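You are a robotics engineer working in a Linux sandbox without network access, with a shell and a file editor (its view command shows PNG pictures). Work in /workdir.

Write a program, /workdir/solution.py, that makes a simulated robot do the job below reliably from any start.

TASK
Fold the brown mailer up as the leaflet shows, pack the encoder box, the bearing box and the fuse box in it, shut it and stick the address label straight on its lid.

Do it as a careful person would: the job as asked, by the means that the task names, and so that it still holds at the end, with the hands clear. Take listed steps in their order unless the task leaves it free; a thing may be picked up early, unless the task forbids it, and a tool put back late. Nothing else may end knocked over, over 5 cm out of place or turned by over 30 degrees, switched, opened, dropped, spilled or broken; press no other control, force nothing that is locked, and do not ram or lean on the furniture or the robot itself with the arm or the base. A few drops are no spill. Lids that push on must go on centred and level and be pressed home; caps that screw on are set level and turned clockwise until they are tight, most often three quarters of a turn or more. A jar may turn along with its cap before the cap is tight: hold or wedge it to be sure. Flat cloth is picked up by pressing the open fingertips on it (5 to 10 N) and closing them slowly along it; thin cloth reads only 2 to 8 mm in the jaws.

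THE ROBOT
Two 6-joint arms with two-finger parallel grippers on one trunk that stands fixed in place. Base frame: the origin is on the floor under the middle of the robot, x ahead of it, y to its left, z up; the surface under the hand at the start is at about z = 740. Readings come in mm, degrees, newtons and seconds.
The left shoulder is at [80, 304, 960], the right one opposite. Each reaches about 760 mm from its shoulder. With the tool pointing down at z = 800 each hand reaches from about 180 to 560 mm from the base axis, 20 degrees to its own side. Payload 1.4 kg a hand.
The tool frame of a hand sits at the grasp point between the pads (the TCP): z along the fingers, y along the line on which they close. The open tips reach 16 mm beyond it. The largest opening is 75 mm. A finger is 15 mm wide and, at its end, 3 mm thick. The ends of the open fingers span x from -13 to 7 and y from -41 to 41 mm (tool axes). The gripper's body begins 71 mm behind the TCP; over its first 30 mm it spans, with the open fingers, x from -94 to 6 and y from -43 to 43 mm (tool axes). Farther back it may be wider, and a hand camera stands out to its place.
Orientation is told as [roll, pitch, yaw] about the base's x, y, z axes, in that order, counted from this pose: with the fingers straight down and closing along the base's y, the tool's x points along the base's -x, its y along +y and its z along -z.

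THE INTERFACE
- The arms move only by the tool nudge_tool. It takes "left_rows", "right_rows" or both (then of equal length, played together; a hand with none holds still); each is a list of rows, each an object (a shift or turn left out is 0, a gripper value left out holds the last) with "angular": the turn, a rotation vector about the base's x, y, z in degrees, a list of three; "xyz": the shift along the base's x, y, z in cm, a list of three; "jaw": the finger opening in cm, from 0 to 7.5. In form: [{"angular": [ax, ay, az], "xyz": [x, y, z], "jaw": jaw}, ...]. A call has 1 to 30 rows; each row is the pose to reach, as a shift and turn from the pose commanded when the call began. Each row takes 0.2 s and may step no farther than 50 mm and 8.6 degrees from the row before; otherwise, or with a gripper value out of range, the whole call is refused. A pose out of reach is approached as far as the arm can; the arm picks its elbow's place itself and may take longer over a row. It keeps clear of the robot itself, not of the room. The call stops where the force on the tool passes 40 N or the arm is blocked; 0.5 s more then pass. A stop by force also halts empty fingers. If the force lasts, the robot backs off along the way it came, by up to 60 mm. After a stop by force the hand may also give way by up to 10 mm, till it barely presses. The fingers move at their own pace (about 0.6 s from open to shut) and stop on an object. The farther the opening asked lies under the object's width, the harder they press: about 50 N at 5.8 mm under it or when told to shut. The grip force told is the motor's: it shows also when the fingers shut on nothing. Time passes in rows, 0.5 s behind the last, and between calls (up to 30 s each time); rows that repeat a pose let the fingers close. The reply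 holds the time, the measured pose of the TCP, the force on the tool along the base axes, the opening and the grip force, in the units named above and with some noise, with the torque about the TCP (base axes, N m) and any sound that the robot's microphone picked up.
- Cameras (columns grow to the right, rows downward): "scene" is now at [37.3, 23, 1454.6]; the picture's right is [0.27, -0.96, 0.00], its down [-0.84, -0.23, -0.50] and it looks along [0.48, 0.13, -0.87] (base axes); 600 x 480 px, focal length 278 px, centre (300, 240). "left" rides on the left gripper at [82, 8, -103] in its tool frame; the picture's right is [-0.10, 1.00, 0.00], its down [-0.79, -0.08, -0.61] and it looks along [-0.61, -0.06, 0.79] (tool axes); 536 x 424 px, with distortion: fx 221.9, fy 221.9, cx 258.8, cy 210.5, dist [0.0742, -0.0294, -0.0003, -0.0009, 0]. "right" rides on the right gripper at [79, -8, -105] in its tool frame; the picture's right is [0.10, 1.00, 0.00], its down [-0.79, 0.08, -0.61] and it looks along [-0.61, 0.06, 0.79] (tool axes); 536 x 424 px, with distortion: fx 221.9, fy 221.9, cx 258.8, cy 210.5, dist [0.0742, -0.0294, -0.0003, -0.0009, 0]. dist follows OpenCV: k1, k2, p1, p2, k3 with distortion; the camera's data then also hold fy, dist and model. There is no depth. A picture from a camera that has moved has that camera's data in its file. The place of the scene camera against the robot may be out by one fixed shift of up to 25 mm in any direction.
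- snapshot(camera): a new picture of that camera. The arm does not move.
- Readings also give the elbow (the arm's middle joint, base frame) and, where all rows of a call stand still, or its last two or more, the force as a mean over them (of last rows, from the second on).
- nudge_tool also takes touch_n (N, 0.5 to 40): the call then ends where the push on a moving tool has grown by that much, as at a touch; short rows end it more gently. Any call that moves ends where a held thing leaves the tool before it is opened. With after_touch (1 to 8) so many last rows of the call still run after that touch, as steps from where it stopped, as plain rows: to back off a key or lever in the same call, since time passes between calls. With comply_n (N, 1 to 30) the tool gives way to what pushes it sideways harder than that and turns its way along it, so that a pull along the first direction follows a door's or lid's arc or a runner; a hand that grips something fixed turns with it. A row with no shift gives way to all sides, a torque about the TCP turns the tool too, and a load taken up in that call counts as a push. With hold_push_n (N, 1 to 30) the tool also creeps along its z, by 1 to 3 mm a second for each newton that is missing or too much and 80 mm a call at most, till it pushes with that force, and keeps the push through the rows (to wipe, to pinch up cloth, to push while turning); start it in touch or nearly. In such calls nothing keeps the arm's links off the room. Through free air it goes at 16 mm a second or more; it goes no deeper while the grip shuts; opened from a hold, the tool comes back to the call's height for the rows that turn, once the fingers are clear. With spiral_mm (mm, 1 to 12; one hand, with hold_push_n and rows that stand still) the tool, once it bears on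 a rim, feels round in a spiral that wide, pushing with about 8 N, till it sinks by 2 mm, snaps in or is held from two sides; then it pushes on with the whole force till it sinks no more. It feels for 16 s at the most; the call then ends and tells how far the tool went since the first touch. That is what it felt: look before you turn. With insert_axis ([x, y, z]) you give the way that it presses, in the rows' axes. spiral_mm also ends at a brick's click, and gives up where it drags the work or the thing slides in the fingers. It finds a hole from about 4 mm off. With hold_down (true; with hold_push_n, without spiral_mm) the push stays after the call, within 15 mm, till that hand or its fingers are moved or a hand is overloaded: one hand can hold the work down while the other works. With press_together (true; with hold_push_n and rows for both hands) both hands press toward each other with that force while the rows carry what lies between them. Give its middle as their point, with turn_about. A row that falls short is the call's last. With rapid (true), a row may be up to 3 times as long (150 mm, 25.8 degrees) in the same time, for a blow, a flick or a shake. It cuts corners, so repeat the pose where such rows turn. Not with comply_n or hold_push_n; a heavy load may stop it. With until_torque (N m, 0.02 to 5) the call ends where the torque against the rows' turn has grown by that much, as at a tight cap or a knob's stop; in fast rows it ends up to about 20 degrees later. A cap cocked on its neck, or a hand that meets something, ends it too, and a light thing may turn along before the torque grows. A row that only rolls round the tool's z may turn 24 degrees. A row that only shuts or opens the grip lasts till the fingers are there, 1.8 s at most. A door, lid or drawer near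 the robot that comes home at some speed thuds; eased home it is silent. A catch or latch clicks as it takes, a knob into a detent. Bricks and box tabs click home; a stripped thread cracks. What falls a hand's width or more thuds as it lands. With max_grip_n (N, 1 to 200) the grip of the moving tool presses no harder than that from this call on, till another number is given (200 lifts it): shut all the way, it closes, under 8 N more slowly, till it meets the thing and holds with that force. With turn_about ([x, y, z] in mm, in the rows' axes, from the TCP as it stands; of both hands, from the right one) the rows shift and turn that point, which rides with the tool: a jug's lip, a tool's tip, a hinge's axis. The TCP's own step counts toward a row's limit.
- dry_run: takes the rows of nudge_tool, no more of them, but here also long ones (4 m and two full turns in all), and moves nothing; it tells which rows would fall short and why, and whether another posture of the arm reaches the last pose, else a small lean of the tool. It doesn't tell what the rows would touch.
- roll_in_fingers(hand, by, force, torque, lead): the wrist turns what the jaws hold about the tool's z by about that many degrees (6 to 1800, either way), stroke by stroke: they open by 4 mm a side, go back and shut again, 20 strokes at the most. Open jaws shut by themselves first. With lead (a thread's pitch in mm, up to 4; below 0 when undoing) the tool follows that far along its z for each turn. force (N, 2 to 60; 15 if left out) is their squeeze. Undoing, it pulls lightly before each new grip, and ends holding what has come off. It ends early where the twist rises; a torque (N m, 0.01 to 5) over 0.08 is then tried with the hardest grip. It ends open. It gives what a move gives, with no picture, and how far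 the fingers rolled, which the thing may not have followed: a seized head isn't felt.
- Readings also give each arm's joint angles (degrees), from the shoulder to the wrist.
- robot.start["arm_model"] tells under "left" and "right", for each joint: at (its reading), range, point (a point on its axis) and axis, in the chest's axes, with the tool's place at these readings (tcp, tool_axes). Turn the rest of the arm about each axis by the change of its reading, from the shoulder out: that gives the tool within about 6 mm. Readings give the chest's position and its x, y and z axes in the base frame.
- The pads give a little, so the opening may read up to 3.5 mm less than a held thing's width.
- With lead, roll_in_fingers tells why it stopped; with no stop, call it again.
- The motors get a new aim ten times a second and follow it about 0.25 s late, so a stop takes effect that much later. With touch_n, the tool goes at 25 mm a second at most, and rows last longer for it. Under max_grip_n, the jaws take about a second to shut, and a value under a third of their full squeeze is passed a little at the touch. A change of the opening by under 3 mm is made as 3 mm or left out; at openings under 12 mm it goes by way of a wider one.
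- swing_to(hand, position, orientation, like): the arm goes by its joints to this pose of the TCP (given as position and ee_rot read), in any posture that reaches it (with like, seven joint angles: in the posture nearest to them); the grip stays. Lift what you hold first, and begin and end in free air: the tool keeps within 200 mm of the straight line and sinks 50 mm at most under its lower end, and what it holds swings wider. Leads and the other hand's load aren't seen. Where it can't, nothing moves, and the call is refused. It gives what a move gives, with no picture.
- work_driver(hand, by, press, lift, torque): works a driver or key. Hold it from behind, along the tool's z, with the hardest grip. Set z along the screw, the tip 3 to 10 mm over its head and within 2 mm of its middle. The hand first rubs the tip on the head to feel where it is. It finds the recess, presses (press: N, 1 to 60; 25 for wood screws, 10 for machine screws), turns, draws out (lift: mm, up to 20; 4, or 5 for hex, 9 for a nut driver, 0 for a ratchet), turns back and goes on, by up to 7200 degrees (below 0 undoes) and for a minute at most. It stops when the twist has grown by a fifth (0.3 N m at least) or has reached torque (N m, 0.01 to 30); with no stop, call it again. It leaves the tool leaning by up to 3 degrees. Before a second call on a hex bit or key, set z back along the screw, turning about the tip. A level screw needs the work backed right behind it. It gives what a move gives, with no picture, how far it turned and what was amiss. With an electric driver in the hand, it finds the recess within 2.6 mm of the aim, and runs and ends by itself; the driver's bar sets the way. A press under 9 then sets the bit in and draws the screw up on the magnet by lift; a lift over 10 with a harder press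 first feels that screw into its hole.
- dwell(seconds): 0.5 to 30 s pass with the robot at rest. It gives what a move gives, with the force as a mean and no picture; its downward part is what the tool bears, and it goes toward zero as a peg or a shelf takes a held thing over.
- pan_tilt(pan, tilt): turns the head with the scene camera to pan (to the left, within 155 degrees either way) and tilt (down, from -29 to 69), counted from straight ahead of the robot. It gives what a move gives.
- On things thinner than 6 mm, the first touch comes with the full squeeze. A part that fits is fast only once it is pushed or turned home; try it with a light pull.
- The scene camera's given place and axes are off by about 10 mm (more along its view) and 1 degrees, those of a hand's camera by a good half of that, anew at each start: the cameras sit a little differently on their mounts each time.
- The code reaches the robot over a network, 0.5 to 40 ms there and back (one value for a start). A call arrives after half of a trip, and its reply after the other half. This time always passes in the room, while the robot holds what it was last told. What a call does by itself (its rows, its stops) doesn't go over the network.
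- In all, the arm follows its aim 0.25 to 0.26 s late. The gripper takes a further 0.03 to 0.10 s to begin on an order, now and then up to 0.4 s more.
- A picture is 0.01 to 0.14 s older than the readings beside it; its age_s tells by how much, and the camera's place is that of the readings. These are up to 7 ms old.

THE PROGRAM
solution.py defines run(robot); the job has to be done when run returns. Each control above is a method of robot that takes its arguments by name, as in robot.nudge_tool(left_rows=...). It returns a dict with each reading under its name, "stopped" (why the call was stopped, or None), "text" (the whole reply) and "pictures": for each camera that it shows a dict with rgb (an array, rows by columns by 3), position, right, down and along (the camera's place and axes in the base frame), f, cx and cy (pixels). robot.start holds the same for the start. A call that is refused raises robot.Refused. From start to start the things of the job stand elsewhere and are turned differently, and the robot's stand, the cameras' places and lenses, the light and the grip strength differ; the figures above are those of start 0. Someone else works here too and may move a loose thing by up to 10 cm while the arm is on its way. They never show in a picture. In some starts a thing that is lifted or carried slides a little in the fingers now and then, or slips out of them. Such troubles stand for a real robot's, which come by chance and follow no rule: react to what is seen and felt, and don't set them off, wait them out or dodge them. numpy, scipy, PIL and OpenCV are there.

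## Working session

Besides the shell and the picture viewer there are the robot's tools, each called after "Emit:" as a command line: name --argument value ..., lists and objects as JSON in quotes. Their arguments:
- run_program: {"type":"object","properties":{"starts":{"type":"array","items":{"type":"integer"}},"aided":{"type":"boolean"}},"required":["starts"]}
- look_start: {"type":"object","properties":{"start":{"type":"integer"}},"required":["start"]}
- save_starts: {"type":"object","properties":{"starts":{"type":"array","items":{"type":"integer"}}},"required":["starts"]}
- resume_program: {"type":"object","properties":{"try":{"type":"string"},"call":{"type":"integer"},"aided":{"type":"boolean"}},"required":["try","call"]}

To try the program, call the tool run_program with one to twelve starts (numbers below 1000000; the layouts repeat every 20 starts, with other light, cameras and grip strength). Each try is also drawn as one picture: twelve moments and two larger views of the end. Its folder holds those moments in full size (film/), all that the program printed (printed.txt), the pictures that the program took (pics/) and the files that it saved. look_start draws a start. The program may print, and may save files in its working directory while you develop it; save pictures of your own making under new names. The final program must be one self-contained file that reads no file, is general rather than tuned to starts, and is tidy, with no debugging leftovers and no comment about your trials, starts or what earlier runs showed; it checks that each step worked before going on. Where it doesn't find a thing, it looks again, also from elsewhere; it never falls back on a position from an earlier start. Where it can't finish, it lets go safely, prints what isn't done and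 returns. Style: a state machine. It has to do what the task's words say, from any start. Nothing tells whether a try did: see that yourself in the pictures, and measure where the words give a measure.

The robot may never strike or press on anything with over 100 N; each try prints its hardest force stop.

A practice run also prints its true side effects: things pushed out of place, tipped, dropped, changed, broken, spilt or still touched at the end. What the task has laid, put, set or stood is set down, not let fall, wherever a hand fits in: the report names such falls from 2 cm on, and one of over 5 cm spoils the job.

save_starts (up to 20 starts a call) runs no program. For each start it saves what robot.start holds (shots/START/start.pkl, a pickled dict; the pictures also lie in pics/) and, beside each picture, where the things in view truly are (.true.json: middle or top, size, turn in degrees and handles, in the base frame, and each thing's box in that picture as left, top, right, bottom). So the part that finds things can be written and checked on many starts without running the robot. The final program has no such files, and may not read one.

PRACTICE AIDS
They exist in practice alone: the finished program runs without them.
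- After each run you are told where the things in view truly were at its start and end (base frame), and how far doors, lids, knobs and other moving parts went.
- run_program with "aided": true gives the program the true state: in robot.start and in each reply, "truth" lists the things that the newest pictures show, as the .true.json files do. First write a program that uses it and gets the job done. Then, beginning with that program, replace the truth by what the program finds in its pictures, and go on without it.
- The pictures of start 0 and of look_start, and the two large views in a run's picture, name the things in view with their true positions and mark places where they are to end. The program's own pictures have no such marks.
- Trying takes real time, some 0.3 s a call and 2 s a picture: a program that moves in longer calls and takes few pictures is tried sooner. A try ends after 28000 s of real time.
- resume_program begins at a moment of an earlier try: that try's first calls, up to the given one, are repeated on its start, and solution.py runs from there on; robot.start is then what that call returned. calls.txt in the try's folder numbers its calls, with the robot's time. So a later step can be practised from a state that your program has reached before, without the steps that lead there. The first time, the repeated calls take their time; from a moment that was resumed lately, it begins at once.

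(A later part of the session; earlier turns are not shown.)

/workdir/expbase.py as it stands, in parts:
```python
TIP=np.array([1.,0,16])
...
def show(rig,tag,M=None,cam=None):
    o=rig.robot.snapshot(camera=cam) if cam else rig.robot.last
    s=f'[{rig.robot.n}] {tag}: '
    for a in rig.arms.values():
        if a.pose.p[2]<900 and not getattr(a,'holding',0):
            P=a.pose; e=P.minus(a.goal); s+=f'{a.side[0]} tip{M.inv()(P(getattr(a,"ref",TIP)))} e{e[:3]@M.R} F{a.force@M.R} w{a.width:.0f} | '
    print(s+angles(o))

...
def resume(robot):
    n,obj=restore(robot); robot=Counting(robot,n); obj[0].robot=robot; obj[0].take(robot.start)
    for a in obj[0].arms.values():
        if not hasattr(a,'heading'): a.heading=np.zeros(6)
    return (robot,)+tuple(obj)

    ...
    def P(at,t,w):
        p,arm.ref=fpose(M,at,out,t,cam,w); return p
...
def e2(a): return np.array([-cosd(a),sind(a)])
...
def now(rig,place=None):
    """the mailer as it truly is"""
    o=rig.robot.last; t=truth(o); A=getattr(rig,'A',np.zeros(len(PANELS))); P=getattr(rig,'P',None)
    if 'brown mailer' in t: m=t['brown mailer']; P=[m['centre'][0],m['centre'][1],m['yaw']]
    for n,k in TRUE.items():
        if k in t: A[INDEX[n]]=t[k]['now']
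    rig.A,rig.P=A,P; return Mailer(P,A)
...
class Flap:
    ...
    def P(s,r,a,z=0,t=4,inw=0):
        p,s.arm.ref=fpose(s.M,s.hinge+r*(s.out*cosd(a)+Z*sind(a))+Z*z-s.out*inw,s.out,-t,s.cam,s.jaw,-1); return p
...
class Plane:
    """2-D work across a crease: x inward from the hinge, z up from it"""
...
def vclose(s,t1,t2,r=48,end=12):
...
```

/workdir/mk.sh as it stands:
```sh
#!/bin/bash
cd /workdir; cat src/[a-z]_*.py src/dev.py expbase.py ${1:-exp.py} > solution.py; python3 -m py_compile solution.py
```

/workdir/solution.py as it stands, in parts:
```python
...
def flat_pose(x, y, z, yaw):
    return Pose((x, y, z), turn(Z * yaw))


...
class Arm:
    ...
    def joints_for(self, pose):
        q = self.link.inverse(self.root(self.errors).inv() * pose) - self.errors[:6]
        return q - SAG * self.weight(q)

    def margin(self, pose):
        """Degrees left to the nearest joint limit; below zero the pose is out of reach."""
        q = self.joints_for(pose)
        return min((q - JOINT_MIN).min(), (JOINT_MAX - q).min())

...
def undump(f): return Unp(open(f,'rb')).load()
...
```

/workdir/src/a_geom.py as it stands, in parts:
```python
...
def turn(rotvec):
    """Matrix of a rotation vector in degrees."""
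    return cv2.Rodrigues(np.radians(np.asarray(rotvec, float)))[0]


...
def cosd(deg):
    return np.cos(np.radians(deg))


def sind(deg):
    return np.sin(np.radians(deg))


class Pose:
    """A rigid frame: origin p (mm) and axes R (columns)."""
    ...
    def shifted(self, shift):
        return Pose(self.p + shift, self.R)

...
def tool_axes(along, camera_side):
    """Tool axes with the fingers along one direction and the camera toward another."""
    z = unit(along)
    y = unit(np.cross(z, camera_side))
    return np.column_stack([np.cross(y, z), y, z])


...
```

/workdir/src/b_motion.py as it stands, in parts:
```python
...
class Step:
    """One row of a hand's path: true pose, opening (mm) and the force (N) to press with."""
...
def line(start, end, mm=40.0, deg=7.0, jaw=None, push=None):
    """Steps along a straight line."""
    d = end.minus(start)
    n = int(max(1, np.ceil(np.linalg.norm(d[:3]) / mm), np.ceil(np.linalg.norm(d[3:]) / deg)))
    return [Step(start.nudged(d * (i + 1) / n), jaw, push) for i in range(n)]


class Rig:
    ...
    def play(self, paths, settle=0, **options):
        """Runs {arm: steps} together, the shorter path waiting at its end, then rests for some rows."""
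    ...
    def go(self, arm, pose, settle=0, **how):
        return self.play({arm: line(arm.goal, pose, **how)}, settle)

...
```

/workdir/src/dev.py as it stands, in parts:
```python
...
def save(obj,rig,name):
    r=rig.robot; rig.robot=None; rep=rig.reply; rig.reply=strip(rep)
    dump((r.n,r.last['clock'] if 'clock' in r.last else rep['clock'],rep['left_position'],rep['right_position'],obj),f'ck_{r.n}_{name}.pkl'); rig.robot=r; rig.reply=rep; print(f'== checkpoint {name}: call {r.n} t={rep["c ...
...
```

Emit:
resume_program --try "070_start4" --call 125 --aided true

```text
start 4: the program ran to its end; ended at 245 s after 13 calls; force stops 0; side effects: parcel is still touched; picture: runs/071_start4/film.png
truly, at the start (base frame, mm): brown mailer middle [381.0, 39.0, 741.0], turned -94.0 degrees; encoder box middle [578.0, 373.0, 748.0], turned 28.0 degrees; brown mailer inside top [385.0, 39.0, 743.0], turned -94.0 degrees; bearing box middle [576.0, 457.0, 748.0], turned 180.0 degrees; fuse box middle [517.0, 258.0, 748.0], turned -120.0 degrees; address label middle [377.0, -287.0, 815.0], turned -67.0 degrees; label feeder middle [420.0, -268.0, 777.0], turned -67.0 degrees; brown mailer right inner wall middle [368.0, -165.0, 741.0], turned to -0.0 degrees (shut 90.0, open 0.0); brown mailer right wall top middle [371.0, -126.0, 741.0], turned to -0.0 degrees (shut 90.0, open 0.0); brown mailer right outer wall middle [373.0, -86.0, 741.0], turned to -0.0 degrees (shut 90.0, open 0.0); brown mailer right front ear middle [293.0, -61.0, 741.0], turned to -0.0 degrees (shut 90.0, open 0.0); brown mailer right back ear middle [456.0, -71.0, 741.0], turned to 0.0 degrees (shut 90.0, open 0.0); brown mailer left inner wall middle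 [394.0, 242.0, 741.0], turned to -0.0 degrees (shut 90.0, open 0.0); brown mailer right lid wing middle [537.0, -74.0, 741.0], turned to 0.0 degrees (shut 90.0, open 0.0)
truly, at the end (base frame, mm): brown mailer middle [416.0, 90.0, 741.0], turned -86.0 degrees; encoder box middle [578.0, 373.0, 748.0], turned 28.0 degrees; brown mailer inside top [420.0, 90.0, 743.0], turned -86.0 degrees; bearing box middle [576.0, 457.0, 748.0], turned 180.0 degrees; fuse box middle [327.0, 523.0, 748.0], turned -155.0 degrees; brown mailer right front ear middle [353.0, -20.0, 766.0], turned to 0.1 degrees (shut 90.0, open 0.0); brown mailer right outer wall middle [426.0, -35.0, 742.0], turned to 0.7 degrees (shut 90.0, open 0.0); brown mailer front wall middle [344.0, 85.0, 767.0], turned to 44.5 degrees (shut 90.0, open 0.0); brown mailer right wall top middle [429.0, -74.0, 742.0], turned to 0.0 degrees (shut 90.0, open 0.0); brown mailer left inner wall middle [405.0, 244.0, 819.0], turned to 60.4 degrees (shut 90.0, open 0.0); brown mailer right back ear middle [496.0, -10.0, 766.0], turned to 0.2 degrees (shut 90.0, open 0.0); brown mailer right inner wall middle [432.0, -113.0, 743.0], turned to -0.0 degrees (shut 90.0, open 0.0); brown mailer left wall top middle [405.0, 243.0, 782.0], turned to 1.5 degrees (shut 90.0, open 0.0); brown mailer back wall middle [489.0, 96.0, 767.0], turned to 44.3 degrees (shut 90.0, open 0.0); brown mailer left outer wall middle [408.0, 209.0, 761.0], turned to 31.7 degrees (shut 90.0, open 0.0); brown mailer left back ear middle [469.0, 190.0, 778.0], turned to 56.6 degrees (shut 90.0, open 0.0)
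truly, parts that move: brown mailer right inner wall turns from 90 (shut) to 0 (open) degrees: -0 at the start, -0 to -0 on the way, -0 at the end; brown mailer right wall top turns from 90 (shut) to 0 (open) degrees: -0 at the start, -0 to -0 on the way, 0 at the end; brown mailer right outer wall turns from 90 (shut) to 0 (open) degrees: -0 at the start, -0 to 0.8 on the way, 0.7 at the end; brown mailer right front ear turns from 90 (shut) to 0 (open) degrees: -0 at the start, -0 to 0.1 on the way, 0.1 at the end; brown mailer right back ear turns from 90 (shut) to 0 (open) degrees: 0 at the start, 0 to 0.2 on the way, 0.2 at the end; brown mailer left inner wall turns from 90 (shut) to 0 (open) degrees: -0 at the start, -0 to 119.5 on the way, 60.4 at the end; brown mailer right lid wing turns from 90 (shut) to 0 (open) degrees: 0 at the start, -1 to 0 on the way, -1 at the end; brown mailer front wall turns from 90 (shut) to 0 (open) degrees: 50.7 at the start, 44.5 to 64.3 on the way, 44.5 at the end
restored /workdir/runs/070_start4/ck_125_cracked.pkl 0.4
[126] behind: l tip[-260.4   -7.2   -2.1] e[-2.1 -2.1 -3. ] F[ 1.7 -4.6  2.9] w0 | M[417, 90, 741] -86 t0 F=50 B=44 Lt=-1 Li=18 Ro=1 Rw=-1
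[127] chain[ 0.  0. 42. 60.]: l tip[-229.1   -4.1   -0.9] e[-0.8  1.  -1.9] F[-2.9  4.4 -3.3] w0 | M[417, 90, 741] -86 t0 F=50 B=44 Li=19 Lfe=55 Ro=1
[128] chain[15. 20. 42. 55.]: l tip[-211.2   -5.1   51.9] e[ 1.4 -0.2  3.6] F[-3.2  4.7 -2.8] w0 | M[417, 90, 741] -86 t0 F=50 B=44 Lo=11 Lt=6 Li=30 Lfe=55 Ro=1
[129] chain[35. 30. 42. 55.]: l tip[-177.7   -6.2   95.3] e[ 2.1 -1.2  1.5] F[-2.7  5.8 -1.8] w0 | M[417, 90, 741] -86 t0 F=50 B=44 Lo=32 Lt=8 Li=32 Lfe=55 Ro=1
[130] chain[50. 45. 42. 55.]: l tip[-137.2   -4.7  115.3] e[-0.3  0.3 -1.1] F[-2.9  5.5 -0.9] w0 | M[417, 90, 741] -86 t0 F=48 Lo=49 Lt=10 Li=37 Lfe=57 Lbe=57 Ro=1
[131] chain[55. 65. 42. 55.]: l tip[-106.4   -4.4  113.8] e[ 0.3  0.7 -1.4] F[-2.4  6.1 -0.8] w0 | M[417, 90, 741] -86 t0 F=45 Lo=65 Lt=10 Li=37 Lfe=70 Lbe=69 Ro=1
[132] chain[55. 90. 35. 55.]: l tip[-85.1  -4.  100.7] e[1.2 1.  0.2] F[-2.3  4.   0.7] w0 | M[417, 90, 741] -86 t0 F=44 Lo=66 Lt=14 Li=61 Lfe=71 Lbe=71 Ro=1
[133] chain[ 45. 115.  25.  55.]: l tip[-87.6  -4.3  80.3] e[0.5 0.6 0.3] F[-1.6 -5.5  1. ] w0 | M[417, 90, 741] -86 t0 F=44 Lo=57 Lt=13 Li=94 Lfe=63 Lbe=63 Ro=1
[134] chain[ 35. 135.  15.  55.]: l tip[-94.4  -4.3  60.8] e[-1.2  0.7 -0.4] F[-1.9 -4.5  1.8] w0 | M[417, 90, 741] -86 t0 F=44 Lo=50 Lt=12 Li=120 Lfe=56 Lbe=57 Ro=1
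[135] chain[ 30. 100.  15.  60.]: l tip[-121.4   -5.4   89.7] e[-3.7 -0.4 -1. ] F[-0.3 -0.9 -2.7] w0 | M[416, 90, 741] -86 t0 F=44 Lo=43 Lt=4 Li=80 Lfe=55 Lbe=57 Ro=1
[136] chain[30. 70. 15. 65.]: l tip[-152.5   -7.4  104.3] e[-4.8 -2.2 -1.8] F[ 0.4 -1.4 -1.9] w0 | M[416, 90, 741] -86 t0 F=44 Lo=33 Lt=2 Li=62 Lfe=55 Lbe=57 Ro=1
[138] off: M[416, 90, 741] -86 t0 F=44 B=44 Lo=32 Lt=2 Li=60 Ro=1
== checkpoint curled: call 138 t=245.2
```

```bash
cd /workdir; cat > exp.py <<'EOF'
def main(robot):
    robot,rig,*M=resume(robot); L,R=rig.left,rig.right
    M=now(rig).pose
    pl=Plane(rig,L,M,(-88.2,0),-X,-Y)
    st=vclose(pl,32,62,r=52,end=14)
    rig.play({L:[Step(L.goal,jaw=0)]},settle=3,max_grip_n=30); show(rig,'pinch',M,'right')
    rig.play({L:[Step(L.goal,jaw=30)]*2},settle=1,max_grip_n=200); show(rig,'open',M)
    rig.go(L,L.goal.shifted(Z*90),mm=20,settle=1)
    show(rig,'off',now(rig).pose,'scene')
    save((rig,M),rig,'closed')
EOF
./mk.sh
```

```text
(no output)
```

Emit:
resume_program --try "071_start4" --call 138 --aided true

```text
start 4: the program ran to its end; ended at 265 s after 13 calls; force stops 0; side effects: parcel is still touched; picture: runs/072_start4/film.png
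truly, at the start (base frame, mm): brown mailer middle [381.0, 39.0, 741.0], turned -94.0 degrees; encoder box middle [578.0, 373.0, 748.0], turned 28.0 degrees; brown mailer inside top [385.0, 39.0, 743.0], turned -94.0 degrees; bearing box middle [576.0, 457.0, 748.0], turned 180.0 degrees; fuse box middle [517.0, 258.0, 748.0], turned -120.0 degrees; address label middle [377.0, -287.0, 815.0], turned -67.0 degrees; label feeder middle [420.0, -268.0, 777.0], turned -67.0 degrees; brown mailer right inner wall middle [368.0, -165.0, 741.0], turned to -0.0 degrees (shut 90.0, open 0.0); brown mailer right wall top middle [371.0, -126.0, 741.0], turned to -0.0 degrees (shut 90.0, open 0.0); brown mailer right outer wall middle [373.0, -86.0, 741.0], turned to -0.0 degrees (shut 90.0, open 0.0); brown mailer right front ear middle [293.0, -61.0, 741.0], turned to -0.0 degrees (shut 90.0, open 0.0); brown mailer right back ear middle [456.0, -71.0, 741.0], turned to 0.0 degrees (shut 90.0, open 0.0); brown mailer left inner wall middle [394.0, 242.0, 741.0], turned to -0.0 degrees (shut 90.0, open 0.0); brown mailer right lid wing middle [537.0, -74.0, 741.0], turned to 0.0 degrees (shut 90.0, open 0.0)
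truly, at the end (base frame, mm): brown mailer middle [417.0, 90.0, 741.0], turned -86.0 degrees; encoder box middle [578.0, 373.0, 748.0], turned 28.0 degrees; brown mailer inside top [421.0, 90.0, 743.0], turned -86.0 degrees; bearing box middle [576.0, 457.0, 748.0], turned 180.0 degrees; fuse box middle [327.0, 523.0, 748.0], turned -155.0 degrees; brown mailer right front ear middle [352.0, -20.0, 765.0], turned to 0.1 degrees (shut 90.0, open 0.0); brown mailer left inner wall middle [408.0, 202.0, 823.0], turned to 85.8 degrees (shut 90.0, open 0.0); brown mailer right outer wall middle [426.0, -35.0, 742.0], turned to 0.6 degrees (shut 90.0, open 0.0); brown mailer front wall middle [344.0, 85.0, 766.0], turned to 43.2 degrees (shut 90.0, open 0.0); brown mailer left wall top middle [407.0, 228.0, 799.0], turned to 8.8 degrees (shut 90.0, open 0.0); brown mailer right wall top middle [428.0, -75.0, 742.0], turned to 0.0 degrees (shut 90.0, open 0.0); brown mailer left outer wall middle [408.0, 202.0, 769.0], turned to 48.4 degrees (shut 90.0, open 0.0); brown mailer right back ear middle [495.0, -10.0, 766.0], turned to 0.1 degrees (shut 90.0, open 0.0); brown mailer left back ear middle [468.0, 190.0, 778.0], turned to 56.6 degrees (shut 90.0, open 0.0); brown mailer left front ear middle [349.0, 182.0, 778.0], turned to 55.2 degrees (shut 90.0, open 0.0); brown mailer right inner wall middle [431.0, -113.0, 743.0], turned to -0.0 degrees (shut 90.0, open 0.0)
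truly, parts that move: brown mailer right inner wall turns from 90 (shut) to 0 (open) degrees: -0 at the start, -0 to -0 on the way, -0 at the end; brown mailer right wall top turns from 90 (shut) to 0 (open) degrees: -0 at the start, -0 to -0 on the way, 0 at the end; brown mailer right outer wall turns from 90 (shut) to 0 (open) degrees: -0 at the start, -0 to 0.7 on the way, 0.6 at the end; brown mailer right front ear turns from 90 (shut) to 0 (open) degrees: -0 at the start, -0 to 0.1 on the way, 0.1 at the end; brown mailer right back ear turns from 90 (shut) to 0 (open) degrees: 0 at the start, 0 to 0.2 on the way, 0.1 at the end; brown mailer left inner wall turns from 90 (shut) to 0 (open) degrees: -0 at the start, -0 to 154.2 on the way, 85.8 at the end; brown mailer right lid wing turns from 90 (shut) to 0 (open) degrees: 0 at the start, -1 to 0 on the way, -1 at the end; brown mailer front wall turns from 90 (shut) to 0 (open) degrees: 49.7 at the start, 43.2 to 49.7 on the way, 43.2 at the end
restored /workdir/runs/071_start4/ck_138_curled.pkl 1.1
[139] ready: l tip[-209.3    0.4   44.9] e[-1.5  0.5 -1.4] F[-1.3 -0.   2.2] w54 | M[416, 90, 741] -86 t0 F=44 Lo=32 Lt=2 Li=60 Lfe=55 Lbe=57 Ro=1
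[140] close[ 32.   45.  -23.2  54.    7.5]: l tip[-175.1    0.5   45.8] e[-2.3  0.4 -1.3] F[-3.2  5.4 -2.1] w54 | M[416, 90, 741] -86 t0 F=44 Lo=42 Lt=2 Li=70 Lfe=55 Lbe=57 Ro=1
[141] close[32.  45.  11.7 54.   3.3]: l tip[-147.8    0.9   27.3] e[-2.8  1.   2. ] F[-2.  -0.1  2.6] w54 | M[416, 90, 741] -86 t0 F=44 Lo=46 Lt=8 Li=114 Lfe=55 Lbe=57 Ro=1
[142] close[42. 45. 20. 54.  0.]: l tip[-131.7    1.7   32.2] e[-2.3  1.6  0.1] F[-2.7  4.4 -0.1] w54 | M[416, 90, 741] -86 t0 F=44 Lo=50 Lt=8 Li=111 Lfe=57 Lbe=57 Ro=1
[143] close[65. 27. 25. 56.  0.]: l tip[-111.4    0.9   42.9] e[-2.3  0.9  1.1] F[-1.3 -0.1 -2.2] w57 | M[416, 90, 741] -86 t0 F=44 B=44 Lo=64 Lt=8 Li=111 Lfe=69 Lbe=69 Ro=1
[144] close[90.  2. 32. 56.  0.]: l tip[-91.9  -0.3  41.6] e[-3.2 -0.3  1.9] F[-3.7 -6.   1.8] w57 | M[416, 90, 741] -86 t0 F=43 B=44 Lo=87 Lt=8 Li=117 Lfe=87 Lbe=87 Ro=1
[145] close[90.  1. 45. 36.  0.]: l tip[-93.6   0.7  28. ] e[-4.5  0.6  1.3] F[-0.8 -1.1  2.4] w36 | M[416, 90, 741] -86 t0 F=43 B=44 Lo=86 Lt=8 Li=142 Lfe=86 Lbe=86 Ro=1
[146] close[90.  0. 52. 14.  0.]: l tip[-89.7   0.7  25.9] e[0.2 0.6 6.4] F[3.7 3.3 7.2] w13 | M[416, 90, 741] -86 t0 F=43 B=44 Lo=90 Lt=16 Li=154 Lfe=90 Lbe=90 Ro=1
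[148] pinch: l tip[-91.3   1.1  25.4] e[-1.7  1.1  5.9] F[0.4 3.6 7.2] w11 | M[416, 90, 741] -86 t0 F=43 B=44 Lo=90 Lt=24 Li=148 Lfe=90 Lbe=90 Ro=1
[149] open: l tip[-90.9   0.9  22. ] e[-1.2  1.   2.5] F[-1.4  0.6  1.8] w28 | M[416, 90, 741] -86 t0 F=43 B=44 Lo=82 Lt=15 Li=148 Lfe=83 Lbe=83 Ro=1
[151] off: l tip[-92.5  -2.  110.4] e[-2.7 -0.9  0.9] F[-1.  -0.9 -2.7] w31 | M[417, 90, 741] -86 t0 F=43 Lo=48 Lt=9 Li=86 Lfe=55 Lbe=57
== checkpoint closed: call 151 t=265.4
```

```bash
cd /workdir; python3 vt.py 072 140 151 2 1; cat > exp.py <<'EOF'
def main(robot):
    robot,rig,*M=resume(robot); L,R=rig.left,rig.right
    M=now(rig).pose
    pl=Plane(rig,L,M,(-88.2,0),-X,-Y)
    st=vclose(pl,48,95+25-20,r=52,end=14)
    rig.play({L:[Step(L.goal,jaw=0)]},settle=5,max_grip_n=200); show(rig,f'pinch {L.squeeze}',M,'left')
    save((rig,M),rig,'pinched')
    G=L.goal
    for d in (5,10,15):
        rig.play({L:[Step(G.shifted(-Z*d),push=-Z*d)]},settle=2); show(rig,f'down {L.squeeze}',M)
    rig.play({L:[Step(L.pose)]},settle=1)
    rig.play({L:[Step(L.goal,jaw=30)]*2},settle=1,max_grip_n=200); show(rig,'open',M)
    rig.go(L,L.goal.shifted(Z*90),mm=20,settle=1)
    show(rig,'off',now(rig).pose,'scene')
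    save((rig,M),rig,'closed')
EOF
./mk.sh
```

```text
0Traceback (most recent call last):
  File "/workdir/vt.py", line 22, in <module>
    print(len(fs)); sheet([pic(f) for f in fs],int(a[4]) if len(a)>4 else 3,scale=float(a[5]) if len(a)>5 else .8)
                    ~~~~~^^^^^^^^^^^^^^^^^^^^^^^^^^^^^^^^^^^^^^^^^^^^^^^^^^^^^^^^^^^^^^^^^^^^^^^^^^^^^^^^^^^^^^^^^
  File "/workdir/vt.py", line 7, in sheet
    h=max(i.shape[0] for i in ims); w=max(i.shape[1] for i in ims)
ValueError: max() iterable argument is empty
```

View /workdir/v/a.png

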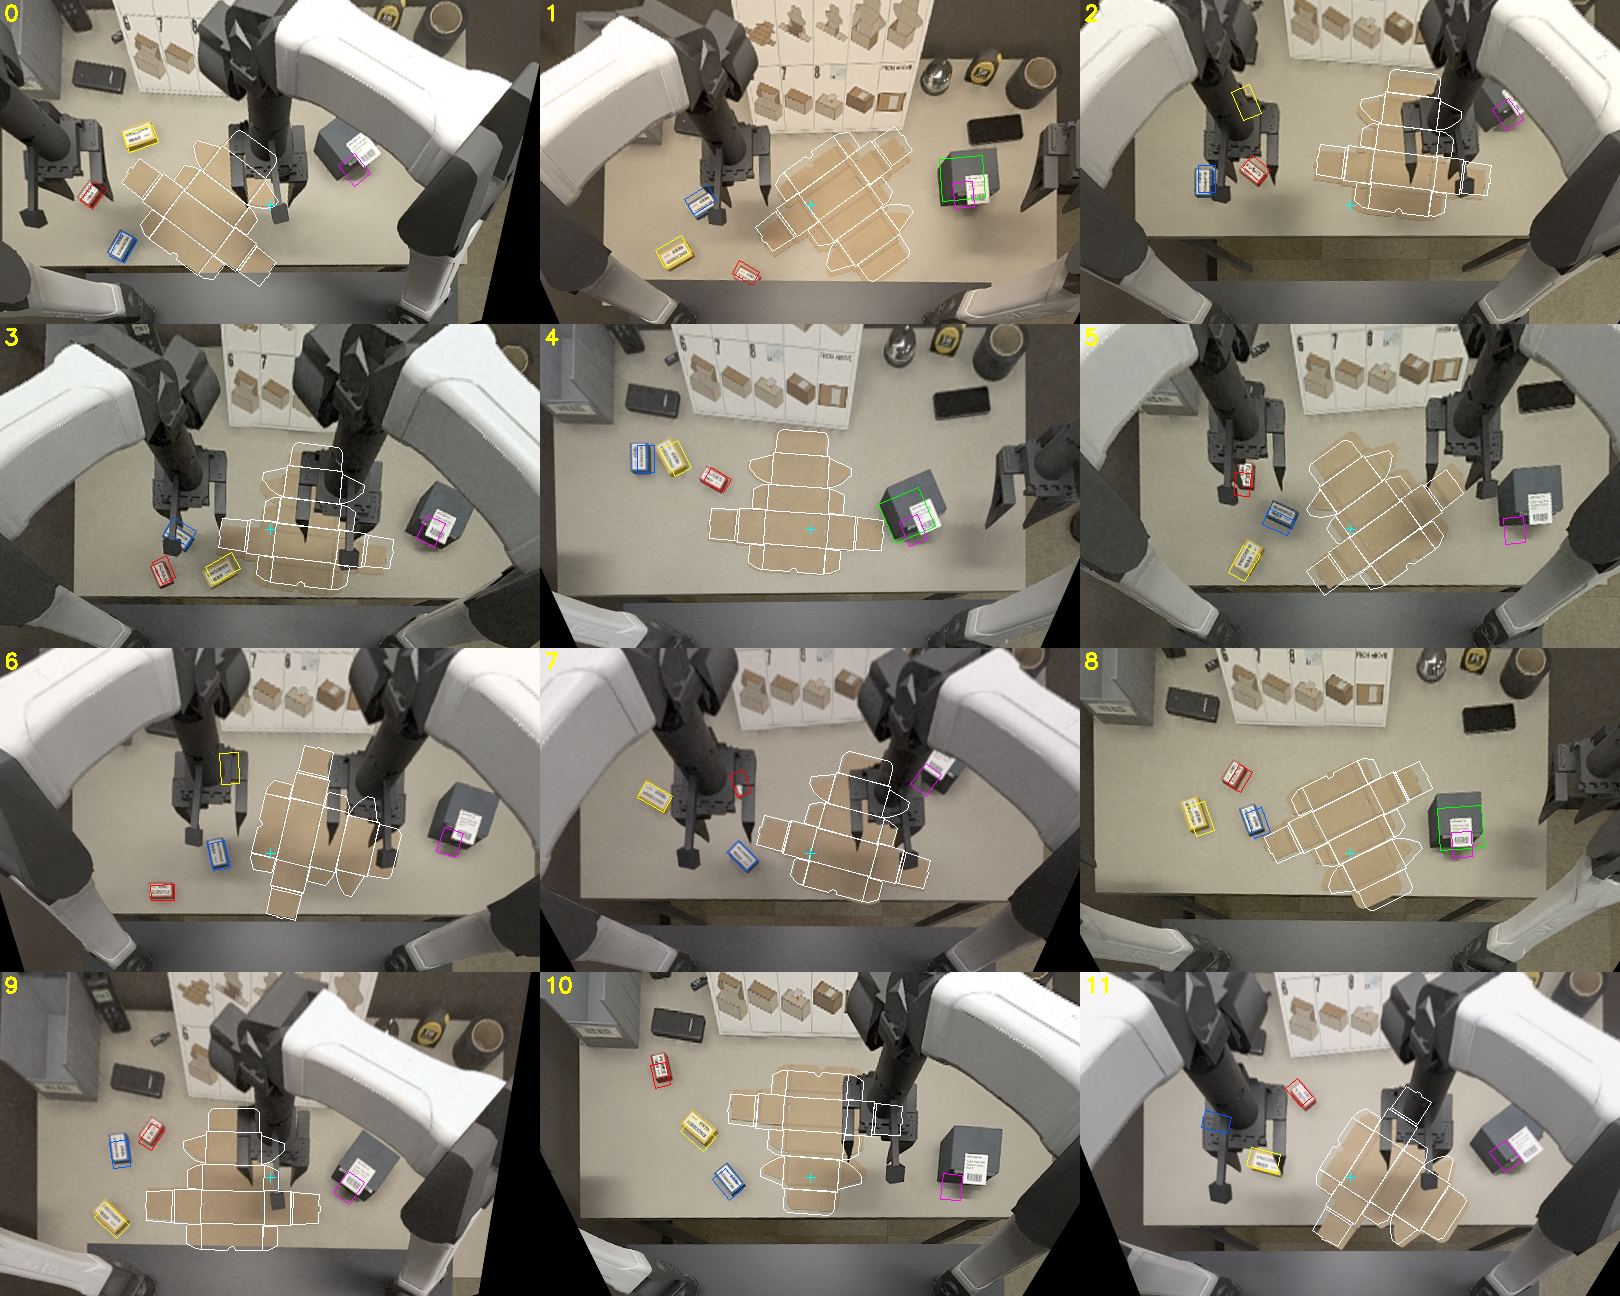

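Emit:
resume_program --try "072_start4" --call 151 --aided true

```text
start 4: the program ran to its end; ended at 290 s after 17 calls; force stops 0; side effects: parcel is still touched; picture: runs/073_start4/film.png
truly, at the start (base frame, mm): brown mailer middle [381.0, 39.0, 741.0], turned -94.0 degrees; encoder box middle [578.0, 373.0, 748.0], turned 28.0 degrees; brown mailer inside top [385.0, 39.0, 743.0], turned -94.0 degrees; bearing box middle [576.0, 457.0, 748.0], turned 180.0 degrees; fuse box middle [517.0, 258.0, 748.0], turned -120.0 degrees; address label middle [377.0, -287.0, 815.0], turned -67.0 degrees; label feeder middle [420.0, -268.0, 777.0], turned -67.0 degrees; brown mailer right inner wall middle [368.0, -165.0, 741.0], turned to -0.0 degrees (shut 90.0, open 0.0); brown mailer right wall top middle [371.0, -126.0, 741.0], turned to -0.0 degrees (shut 90.0, open 0.0); brown mailer right outer wall middle [373.0, -86.0, 741.0], turned to -0.0 degrees (shut 90.0, open 0.0); brown mailer right front ear middle [293.0, -61.0, 741.0], turned to -0.0 degrees (shut 90.0, open 0.0); brown mailer right back ear middle [456.0, -71.0, 741.0], turned to 0.0 degrees (shut 90.0, open 0.0); brown mailer left inner wall middle [394.0, 242.0, 741.0], turned to -0.0 degrees (shut 90.0, open 0.0); brown mailer right lid wing middle [537.0, -74.0, 741.0], turned to 0.0 degrees (shut 90.0, open 0.0)
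truly, at the end (base frame, mm): brown mailer middle [416.0, 90.0, 741.0], turned -86.0 degrees; encoder box middle [578.0, 373.0, 748.0], turned 28.0 degrees; brown mailer inside top [420.0, 90.0, 743.0], turned -86.0 degrees; bearing box middle [576.0, 457.0, 748.0], turned 180.0 degrees; brown mailer right front ear middle [352.0, -21.0, 765.0], turned to 0.1 degrees (shut 90.0, open 0.0); brown mailer right outer wall middle [425.0, -35.0, 742.0], turned to 0.4 degrees (shut 90.0, open 0.0); brown mailer left inner wall middle [409.0, 192.0, 815.0], turned to 87.9 degrees (shut 90.0, open 0.0); brown mailer front wall middle [344.0, 84.0, 766.0], turned to 42.8 degrees (shut 90.0, open 0.0); brown mailer left wall top middle [407.0, 225.0, 801.0], turned to 24.9 degrees (shut 90.0, open 0.0); brown mailer right wall top middle [428.0, -75.0, 742.0], turned to 0.0 degrees (shut 90.0, open 0.0); brown mailer right back ear middle [494.0, -11.0, 767.0], turned to 0.1 degrees (shut 90.0, open 0.0); brown mailer left outer wall middle [409.0, 201.0, 770.0], turned to 50.0 degrees (shut 90.0, open 0.0); brown mailer left back ear middle [468.0, 189.0, 779.0], turned to 57.5 degrees (shut 90.0, open 0.0); brown mailer left front ear middle [349.0, 181.0, 778.0], turned to 56.2 degrees (shut 90.0, open 0.0); brown mailer right inner wall middle [431.0, -114.0, 742.0], turned to -0.1 degrees (shut 90.0, open 0.0); brown mailer back wall middle [488.0, 95.0, 768.0], turned to 46.2 degrees (shut 90.0, open 0.0)
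truly, parts that move: brown mailer right inner wall turns from 90 (shut) to 0 (open) degrees: -0 at the start, -0.1 to -0 on the way, -0.1 at the end; brown mailer right wall top turns from 90 (shut) to 0 (open) degrees: -0 at the start, -0 to -0 on the way, 0 at the end; brown mailer right outer wall turns from 90 (shut) to 0 (open) degrees: -0 at the start, -0 to 0.7 on the way, 0.4 at the end; brown mailer right front ear turns from 90 (shut) to 0 (open) degrees: -0 at the start, -0 to 0.1 on the way, 0.1 at the end; brown mailer right back ear turns from 90 (shut) to 0 (open) degrees: 0 at the start, 0 to 0.2 on the way, 0.1 at the end; brown mailer left inner wall turns from 90 (shut) to 0 (open) degrees: -0 at the start, -0 to 154.2 on the way, 87.9 at the end; brown mailer right lid wing turns from 90 (shut) to 0 (open) degrees: 0 at the start, 0 to 0 on the way, 0 at the end; brown mailer front wall turns from 90 (shut) to 0 (open) degrees: 44.5 at the start, 42.8 to 44.5 on the way, 42.8 at the end
restored /workdir/runs/072_start4/ck_151_closed.pkl 0.3
[152] ready: l tip[-150.7   -0.7   54.4] e[-2.3 -0.5 -2.9] F[-1.1 -0.8  2.2] w54 | M[417, 90, 741] -86 t0 F=43 B=45 Lo=48 Lt=9 Li=86 Lfe=55 Lbe=57
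[153] close[48.  45.   0.5 54.   2. ]: l tip[-141.1    2.5   50.3] e[-1.6  2.3  0.3] F[-1.3  0.2  1.6] w54 | M[417, 90, 741] -86 t0 F=43 Lo=49 Lt=9 Li=87 Lfe=55 Lbe=57
[154] close[48.  45.  11.7 54.   3.3]: l tip[-134.5    2.7   40.7] e[-2.1  2.6 -0.5] F[-1.1  0.8  2.1] w54 | M[416, 90, 741] -86 t0 F=43 Lo=49 Lt=9 Li=100 Lfe=55 Lbe=57
[155] close[58. 45. 20. 54.  0.]: l tip[-117.4    1.4   42.4] e[-3.2  1.3 -3.1] F[-3.   5.5 -1.4] w54 | M[416, 90, 741] -86 t0 F=43 Lo=59 Lt=9 Li=98 Lfe=64 Lbe=65
[156] close[65. 27. 25. 56.  0.]: l tip[-110.2   -1.    42.8] e[-1.3 -0.9  1.2] F[-0.5 -1.3 -2.3] w57 | M[416, 90, 741] -86 t0 F=43 B=45 Lo=65 Lt=10 Li=107 Lfe=69 Lbe=70
[157] close[90.  2. 32. 56.  0.]: l tip[-92.8  -1.4  40.6] e[-4.1 -1.3  0.9] F[-3.  -6.6  0.9] w57 | M[416, 90, 741] -86 t0 F=43 B=45 Lo=86 Lt=11 Li=116 Lfe=86 Lbe=86
[158] close[90.  1. 45. 36.  0.]: l tip[-93.8   0.3  31.2] e[-4.6  0.2  4.4] F[0.1 0.4 3.5] w35 | M[416, 90, 741] -86 t0 F=43 B=45 Lo=86 Lt=14 Li=136 Lfe=86 Lbe=86
[159] close[90.  0. 52. 14.  0.]: l tip[-89.5   0.9  26.8] e[0.3 0.7 7.3] F[ 1.4 -1.4  6.3] w13 | M[416, 90, 741] -86 t0 F=43 B=45 Lo=90 Lt=20 Li=151 Lfe=90 Lbe=89
[161] pinch 49.2: l tip[-91.2   1.1  26.4] e[-1.5  1.1  6.9] F[-0.6  0.5  5.2] w10 | M[416, 90, 741] -86 t0 F=43 B=45 Lo=90 Lt=35 Li=140 Lfe=90 Lbe=90
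== checkpoint pinched: call 161 t=282.7
[162] down 45.0: l tip[-91.3   0.6  26.7] e[-1.6  0.6 12.2] F[-1.5  1.1 12.7] w9 | M[416, 90, 741] -86 t0 F=43 B=45 Lo=90 Lt=41 Li=136 Lfe=90 Lbe=90
[163] down 43.2: l tip[-91.7   0.8  26.9] e[-2.   0.7 17.4] F[-2.3 -0.4 20.1] w9 | M[416, 90, 741] -86 t0 F=43 B=45 Lo=90 Lt=46 Li=132 Lfe=90 Lbe=90
[164] down 40.4: l tip[-92.    0.8  27.1] e[-2.3  0.8 22.6] F[-3.3 -1.4 27.5] w8 | M[416, 90, 741] -86 t0 F=43 B=45 Lo=90 Lt=51 Li=128 Lfe=90 Lbe=90
[166] open: l tip[-91.8  -0.4  25.8] e[ 0.2 -1.1 -1.3] F[0.7 1.  0.2] w30 | M[416, 90, 741] -86 t0 F=43 B=46 Lo=80 Lt=36 Li=126 Lfe=82 Lbe=82
[168] off: l tip[-92.8   0.4 116.9] e[-0.8 -1.3 -0.2] F[ 0.   0.4 -2.5] w30 | M[416, 90, 741] -86 t0 F=43 B=46 Lo=50 Lt=25 Li=88 Lfe=56 Lbe=58
== checkpoint closed: call 168 t=290.2
```

```bash
cd /workdir; cat >> expbase.py <<'EOF'
def wallhand(M,s,u,v,z,w,pitch,tilt=0):
    """outer pad's tip at (s*u,v,z); pitch>0: top toward the lid; tilt>0: top outward"""
    R=M.R@turn(-X*pitch)@turn(Y*s*tilt)@tool_axes(-Z,-Y); ref=TIP+Y*(w/2)*np.sign(R[:,1]@(M.R@X)*s)
    return Pose(M([s*u,v,z])-R@ref,R),ref
EOF
cat > exp.py <<'EOF'
def main(robot):
    robot,rig,*M=resume(robot); L,R=rig.left,rig.right
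    M=now(rig).pose
    pl=Plane(rig,L,M,(-88.2,0),-X,-Y)
    def st(a,t,d,w,gap=0):
        c=73*e2(a)-1.5*e2(a+90); f=np.array([sind(t),-cosd(t)]); y=np.array([cosd(t),sind(t)])
        return Step(pl.P(c+f*d-y*gap,t,w),jaw=w)
    t=45; w=54; r=52; t1=32
    arc=lambda b:(t1,t,r*sind(b-90-t),w,w-r*cosd(b-90-t))
    S=st(*arc(70)).pose
    rig.play({L:line(L.goal,S.shifted(Z*60+M.R@pl.out*15),jaw=w)+line(S.shifted(Z*60+M.R@pl.out*15),S,mm=20)},settle=1)
    keys=np.array([arc(70),arc(110),arc(148),(t1+10,45,20,w,0),(65,27,25,56,0),(90,2,32,56,0)],float)
    rig.play({L:[st(*(k0+(k1-k0)*x)) for k0,k1 in zip(keys,keys[1:]) for x in np.arange(1,6)/5]},settle=1); show(rig,'up',M)
    save((rig,M),rig,'up')
    def S(v,z,w,p,N=0):
        P,L.ref=wallhand(M,-1,89.7,v,z,w,p); return Step(P,jaw=w,push=-Z*N)
    keys=np.array([(0,40,56,0),(-10,32,40,14),(-22,22,28,28)],float)
    rig.play({L:[S(*(k0+(k1-k0)*x)) for k0,k1 in zip(keys,keys[1:]) for x in np.arange(1,5)/4]},settle=1); show(rig,'pitched',M)
    for z,N in((16,1),(12,3),(10,8),(9,14),(8,20)):
        rig.play({L:[S(-22,z,28,28,N)]},settle=1); show(rig,f'z{z}',M)
    show(rig,'pressed',M,'right')
    for w in(20,14,10):
        rig.play({L:[S(-22,8,w,28,14)]},settle=2); show(rig,f'w{w}',M)
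    rig.play({L:[Step(L.pose)]},settle=1)
    rig.play({L:[Step(L.goal,jaw=30)]*2},settle=1,max_grip_n=200); show(rig,'open',M)
    rig.go(L,L.goal.shifted(Z*90),mm=20,settle=1)
    show(rig,'off',now(rig).pose,'scene')
    save((rig,M),rig,'closed')
EOF
./mk.sh
```

```text
(no output)
```

Emit:
resume_program --try "071_start4" --call 138 --aided true

```text
start 4: the program ran to its end; ended at 254 s after 2 calls; force stops 0; side effects: parcel is still touched; parcel left side is still touched; parcel left inner is still touched; picture: runs/074_start4/film.png
truly, at the start (base frame, mm): brown mailer middle [381.0, 39.0, 741.0], turned -94.0 degrees; encoder box middle [578.0, 373.0, 748.0], turned 28.0 degrees; brown mailer inside top [385.0, 39.0, 743.0], turned -94.0 degrees; bearing box middle [576.0, 457.0, 748.0], turned 180.0 degrees; fuse box middle [517.0, 258.0, 748.0], turned -120.0 degrees; address label middle [377.0, -287.0, 815.0], turned -67.0 degrees; label feeder middle [420.0, -268.0, 777.0], turned -67.0 degrees; brown mailer right inner wall middle [368.0, -165.0, 741.0], turned to -0.0 degrees (shut 90.0, open 0.0); brown mailer right wall top middle [371.0, -126.0, 741.0], turned to -0.0 degrees (shut 90.0, open 0.0); brown mailer right outer wall middle [373.0, -86.0, 741.0], turned to -0.0 degrees (shut 90.0, open 0.0); brown mailer right front ear middle [293.0, -61.0, 741.0], turned to -0.0 degrees (shut 90.0, open 0.0); brown mailer right back ear middle [456.0, -71.0, 741.0], turned to 0.0 degrees (shut 90.0, open 0.0); brown mailer left inner wall middle [394.0, 242.0, 741.0], turned to -0.0 degrees (shut 90.0, open 0.0); brown mailer right lid wing middle [537.0, -74.0, 741.0], turned to 0.0 degrees (shut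 90.0, open 0.0)
truly, at the end (base frame, mm): brown mailer middle [416.0, 90.0, 741.0], turned -86.0 degrees; encoder box middle [578.0, 373.0, 748.0], turned 28.0 degrees; brown mailer inside top [420.0, 90.0, 743.0], turned -86.0 degrees; bearing box middle [576.0, 457.0, 748.0], turned 180.0 degrees; brown mailer left inner wall middle [412.0, 150.0, 802.0], turned to 116.4 degrees (shut 90.0, open 0.0); brown mailer left wall top middle [410.0, 181.0, 818.0], turned to 8.3 degrees (shut 90.0, open 0.0); brown mailer left outer wall middle [410.0, 180.0, 778.0], turned to 87.6 degrees (shut 90.0, open 0.0); brown mailer right front ear middle [353.0, -20.0, 765.0], turned to 0.1 degrees (shut 90.0, open 0.0); brown mailer right outer wall middle [426.0, -35.0, 742.0], turned to 0.7 degrees (shut 90.0, open 0.0); brown mailer left back ear middle [467.0, 180.0, 780.0], turned to 87.6 degrees (shut 90.0, open 0.0); brown mailer left front ear middle [352.0, 171.0, 780.0], turned to 87.5 degrees (shut 90.0, open 0.0); brown mailer front wall middle [344.0, 85.0, 766.0], turned to 43.5 degrees (shut 90.0, open 0.0); brown mailer right wall top middle [429.0, -74.0, 742.0], turned to 0.0 degrees (shut 90.0, open 0.0); brown mailer back wall middle [489.0, 95.0, 767.0], turned to 44.3 degrees (shut 90.0, open 0.0); brown mailer right back ear middle [495.0, -10.0, 766.0], turned to 0.2 degrees (shut 90.0, open 0.0); brown mailer right inner wall middle [432.0, -113.0, 743.0], turned to -0.0 degrees (shut 90.0, open 0.0)
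truly, parts that move: brown mailer right inner wall turns from 90 (shut) to 0 (open) degrees: -0 at the start, -0 to -0 on the way, -0 at the end; brown mailer right wall top turns from 90 (shut) to 0 (open) degrees: -0 at the start, -0 to -0 on the way, 0 at the end; brown mailer right outer wall turns from 90 (shut) to 0 (open) degrees: -0 at the start, -0 to 0.7 on the way, 0.7 at the end; brown mailer right front ear turns from 90 (shut) to 0 (open) degrees: -0 at the start, -0 to 0.1 on the way, 0.1 at the end; brown mailer right back ear turns from 90 (shut) to 0 (open) degrees: 0 at the start, 0 to 0.2 on the way, 0.2 at the end; brown mailer left inner wall turns from 90 (shut) to 0 (open) degrees: -0 at the start, -0 to 116.4 on the way, 116.4 at the end; brown mailer right lid wing turns from 90 (shut) to 0 (open) degrees: 0 at the start, 0 to 0 on the way, 0 at the end; brown mailer front wall turns from 90 (shut) to 0 (open) degrees: 44.5 at the start, 43.5 to 44.5 on the way, 43.5 at the end
restored /workdir/runs/071_start4/ck_138_curled.pkl 1.1
[140] up: l tip[-91.7   0.   42.5] e[-3.   0.1  2.8] F[-3.6 -4.9  1. ] w57 | M[416, 90, 741] -86 t0 F=44 B=44 Lo=88 Lt=8 Li=116 Lfe=88 Lbe=88 Ro=1
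== checkpoint up: call 140 t=253.8
OUT OF REACH left -4.3 [397.1 164.6 778.7]
aborted
```

```bash
cd /workdir; cat > t1.py <<'EOF'
from solution import *
n,t,l,r,obj=undump(glob.glob('runs/074*/ck_140*')[0]); rig,M=obj; L=rig.left; R=rig.right
for x in (300,350,416,460):
  for y in (0,90):
    M=flat_pose(x,y,743,-90)
    print(x,y,[(p,round(L.margin(wallhand(M,-1,89.7,-22,10,28,p)[0]))) for p in (-45,-40,-30,0,15,20,25,30)], L.joints_for(wallhand(M,-1,89.7,-22,10,28,28)[0]))
EOF
python3 t1.py; python3 vt.py 073 0 200 2 1
```

```text
300 0 [(-45, 30), (-40, 32), (-30, 39), (0, 50), (15, 33), (20, 27), (25, 21), (30, 15)] [31.6 58.1 79.5 70.4 73.9 30.1]
300 90 [(-45, 11), (-40, 14), (-30, 22), (0, 50), (15, 38), (20, 32), (25, 26), (30, 20)] [20.1 51.6 93.8 65.1 79.  19.6]
350 0 [(-45, 35), (-40, 39), (-30, 46), (0, 44), (15, 25), (20, 18), (25, 11), (30, 3)] [28.3 68.3 58.6 81.9 75.3 27. ]
350 90 [(-45, 18), (-40, 22), (-30, 31), (0, 51), (15, 31), (20, 24), (25, 17), (30, 10)] [17.7 60.2 75.6 74.8 80.1 17.4]
416 0 [(-45, 46), (-40, 50), (-30, 59), (0, 35), (15, 10), (20, -2), (25, -16), (30, -23)] [ 24.7  90.3  -2.3 105.5  76.9  23.8]
416 90 [(-45, 31), (-40, 35), (-30, 45), (0, 42), (15, 18), (20, 10), (25, 0), (30, -13)] [15.2 79.  36.8 95.1 81.3 15.2]
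460 0 [(-45, 54), (-40, 59), (-30, 69), (0, 26), (15, -13), (20, -28), (25, -42), (30, -57)] [ 22.8  90.3 -36.  105.6  77.7  22. ]
460 90 [(-45, 41), (-40, 45), (-30, 56), (0, 34), (15, 5), (20, -13), (25, -18), (30, -33)] [ 13.9  90.4 -12.  106.9  81.9  14. ]
1
```

View /workdir/v/a.png

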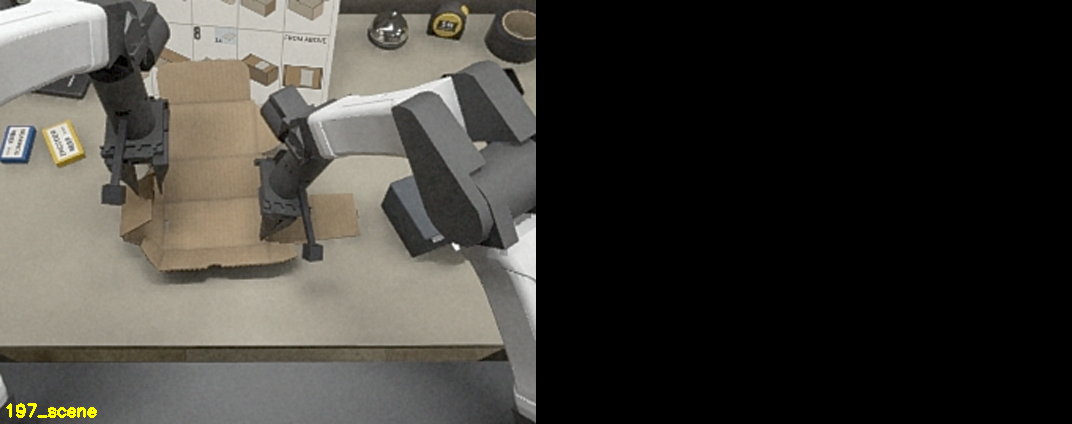

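```bash
cd /workdir; cat > exp.py <<'EOF'
def main(robot):
    robot,rig,*M=resume(robot); L,R=rig.left,rig.right
    M=now(rig).pose
    def S(v,z,w,p,N=0):
        P,L.ref=wallhand(M,-1,89.7,v,z,w,p); return Step(P,jaw=w,push=-Z*N)
    keys=np.array([(0,40,56,0),(-16,32,40,10),(-31,22,28,21)],float)
    rig.play({L:[S(*(k0+(k1-k0)*x)) for k0,k1 in zip(keys,keys[1:]) for x in np.arange(1,5)/4]},settle=1); show(rig,'pitched',M)
    for z,N in((16,1),(12,3),(10,8),(9,14),(8,20)):
        rig.play({L:[S(-31,z,28,21,N)]},settle=1); show(rig,f'z{z}',M)
    show(rig,'pressed',M,'right')
    for w in(20,14,10):
        rig.play({L:[S(-31,8,w,21,14)]},settle=2); show(rig,f'w{w}',M)
    rig.play({L:[Step(L.pose)]},settle=1)
    rig.play({L:[Step(L.goal,jaw=30)]*2},settle=1,max_grip_n=200); show(rig,'open',M)
    rig.go(L,L.goal.shifted(Z*90),mm=20,settle=1)
    show(rig,'off',now(rig).pose,'scene')
    save((rig,M),rig,'closed')
EOF
./mk.sh
```

```text
(no output)
```

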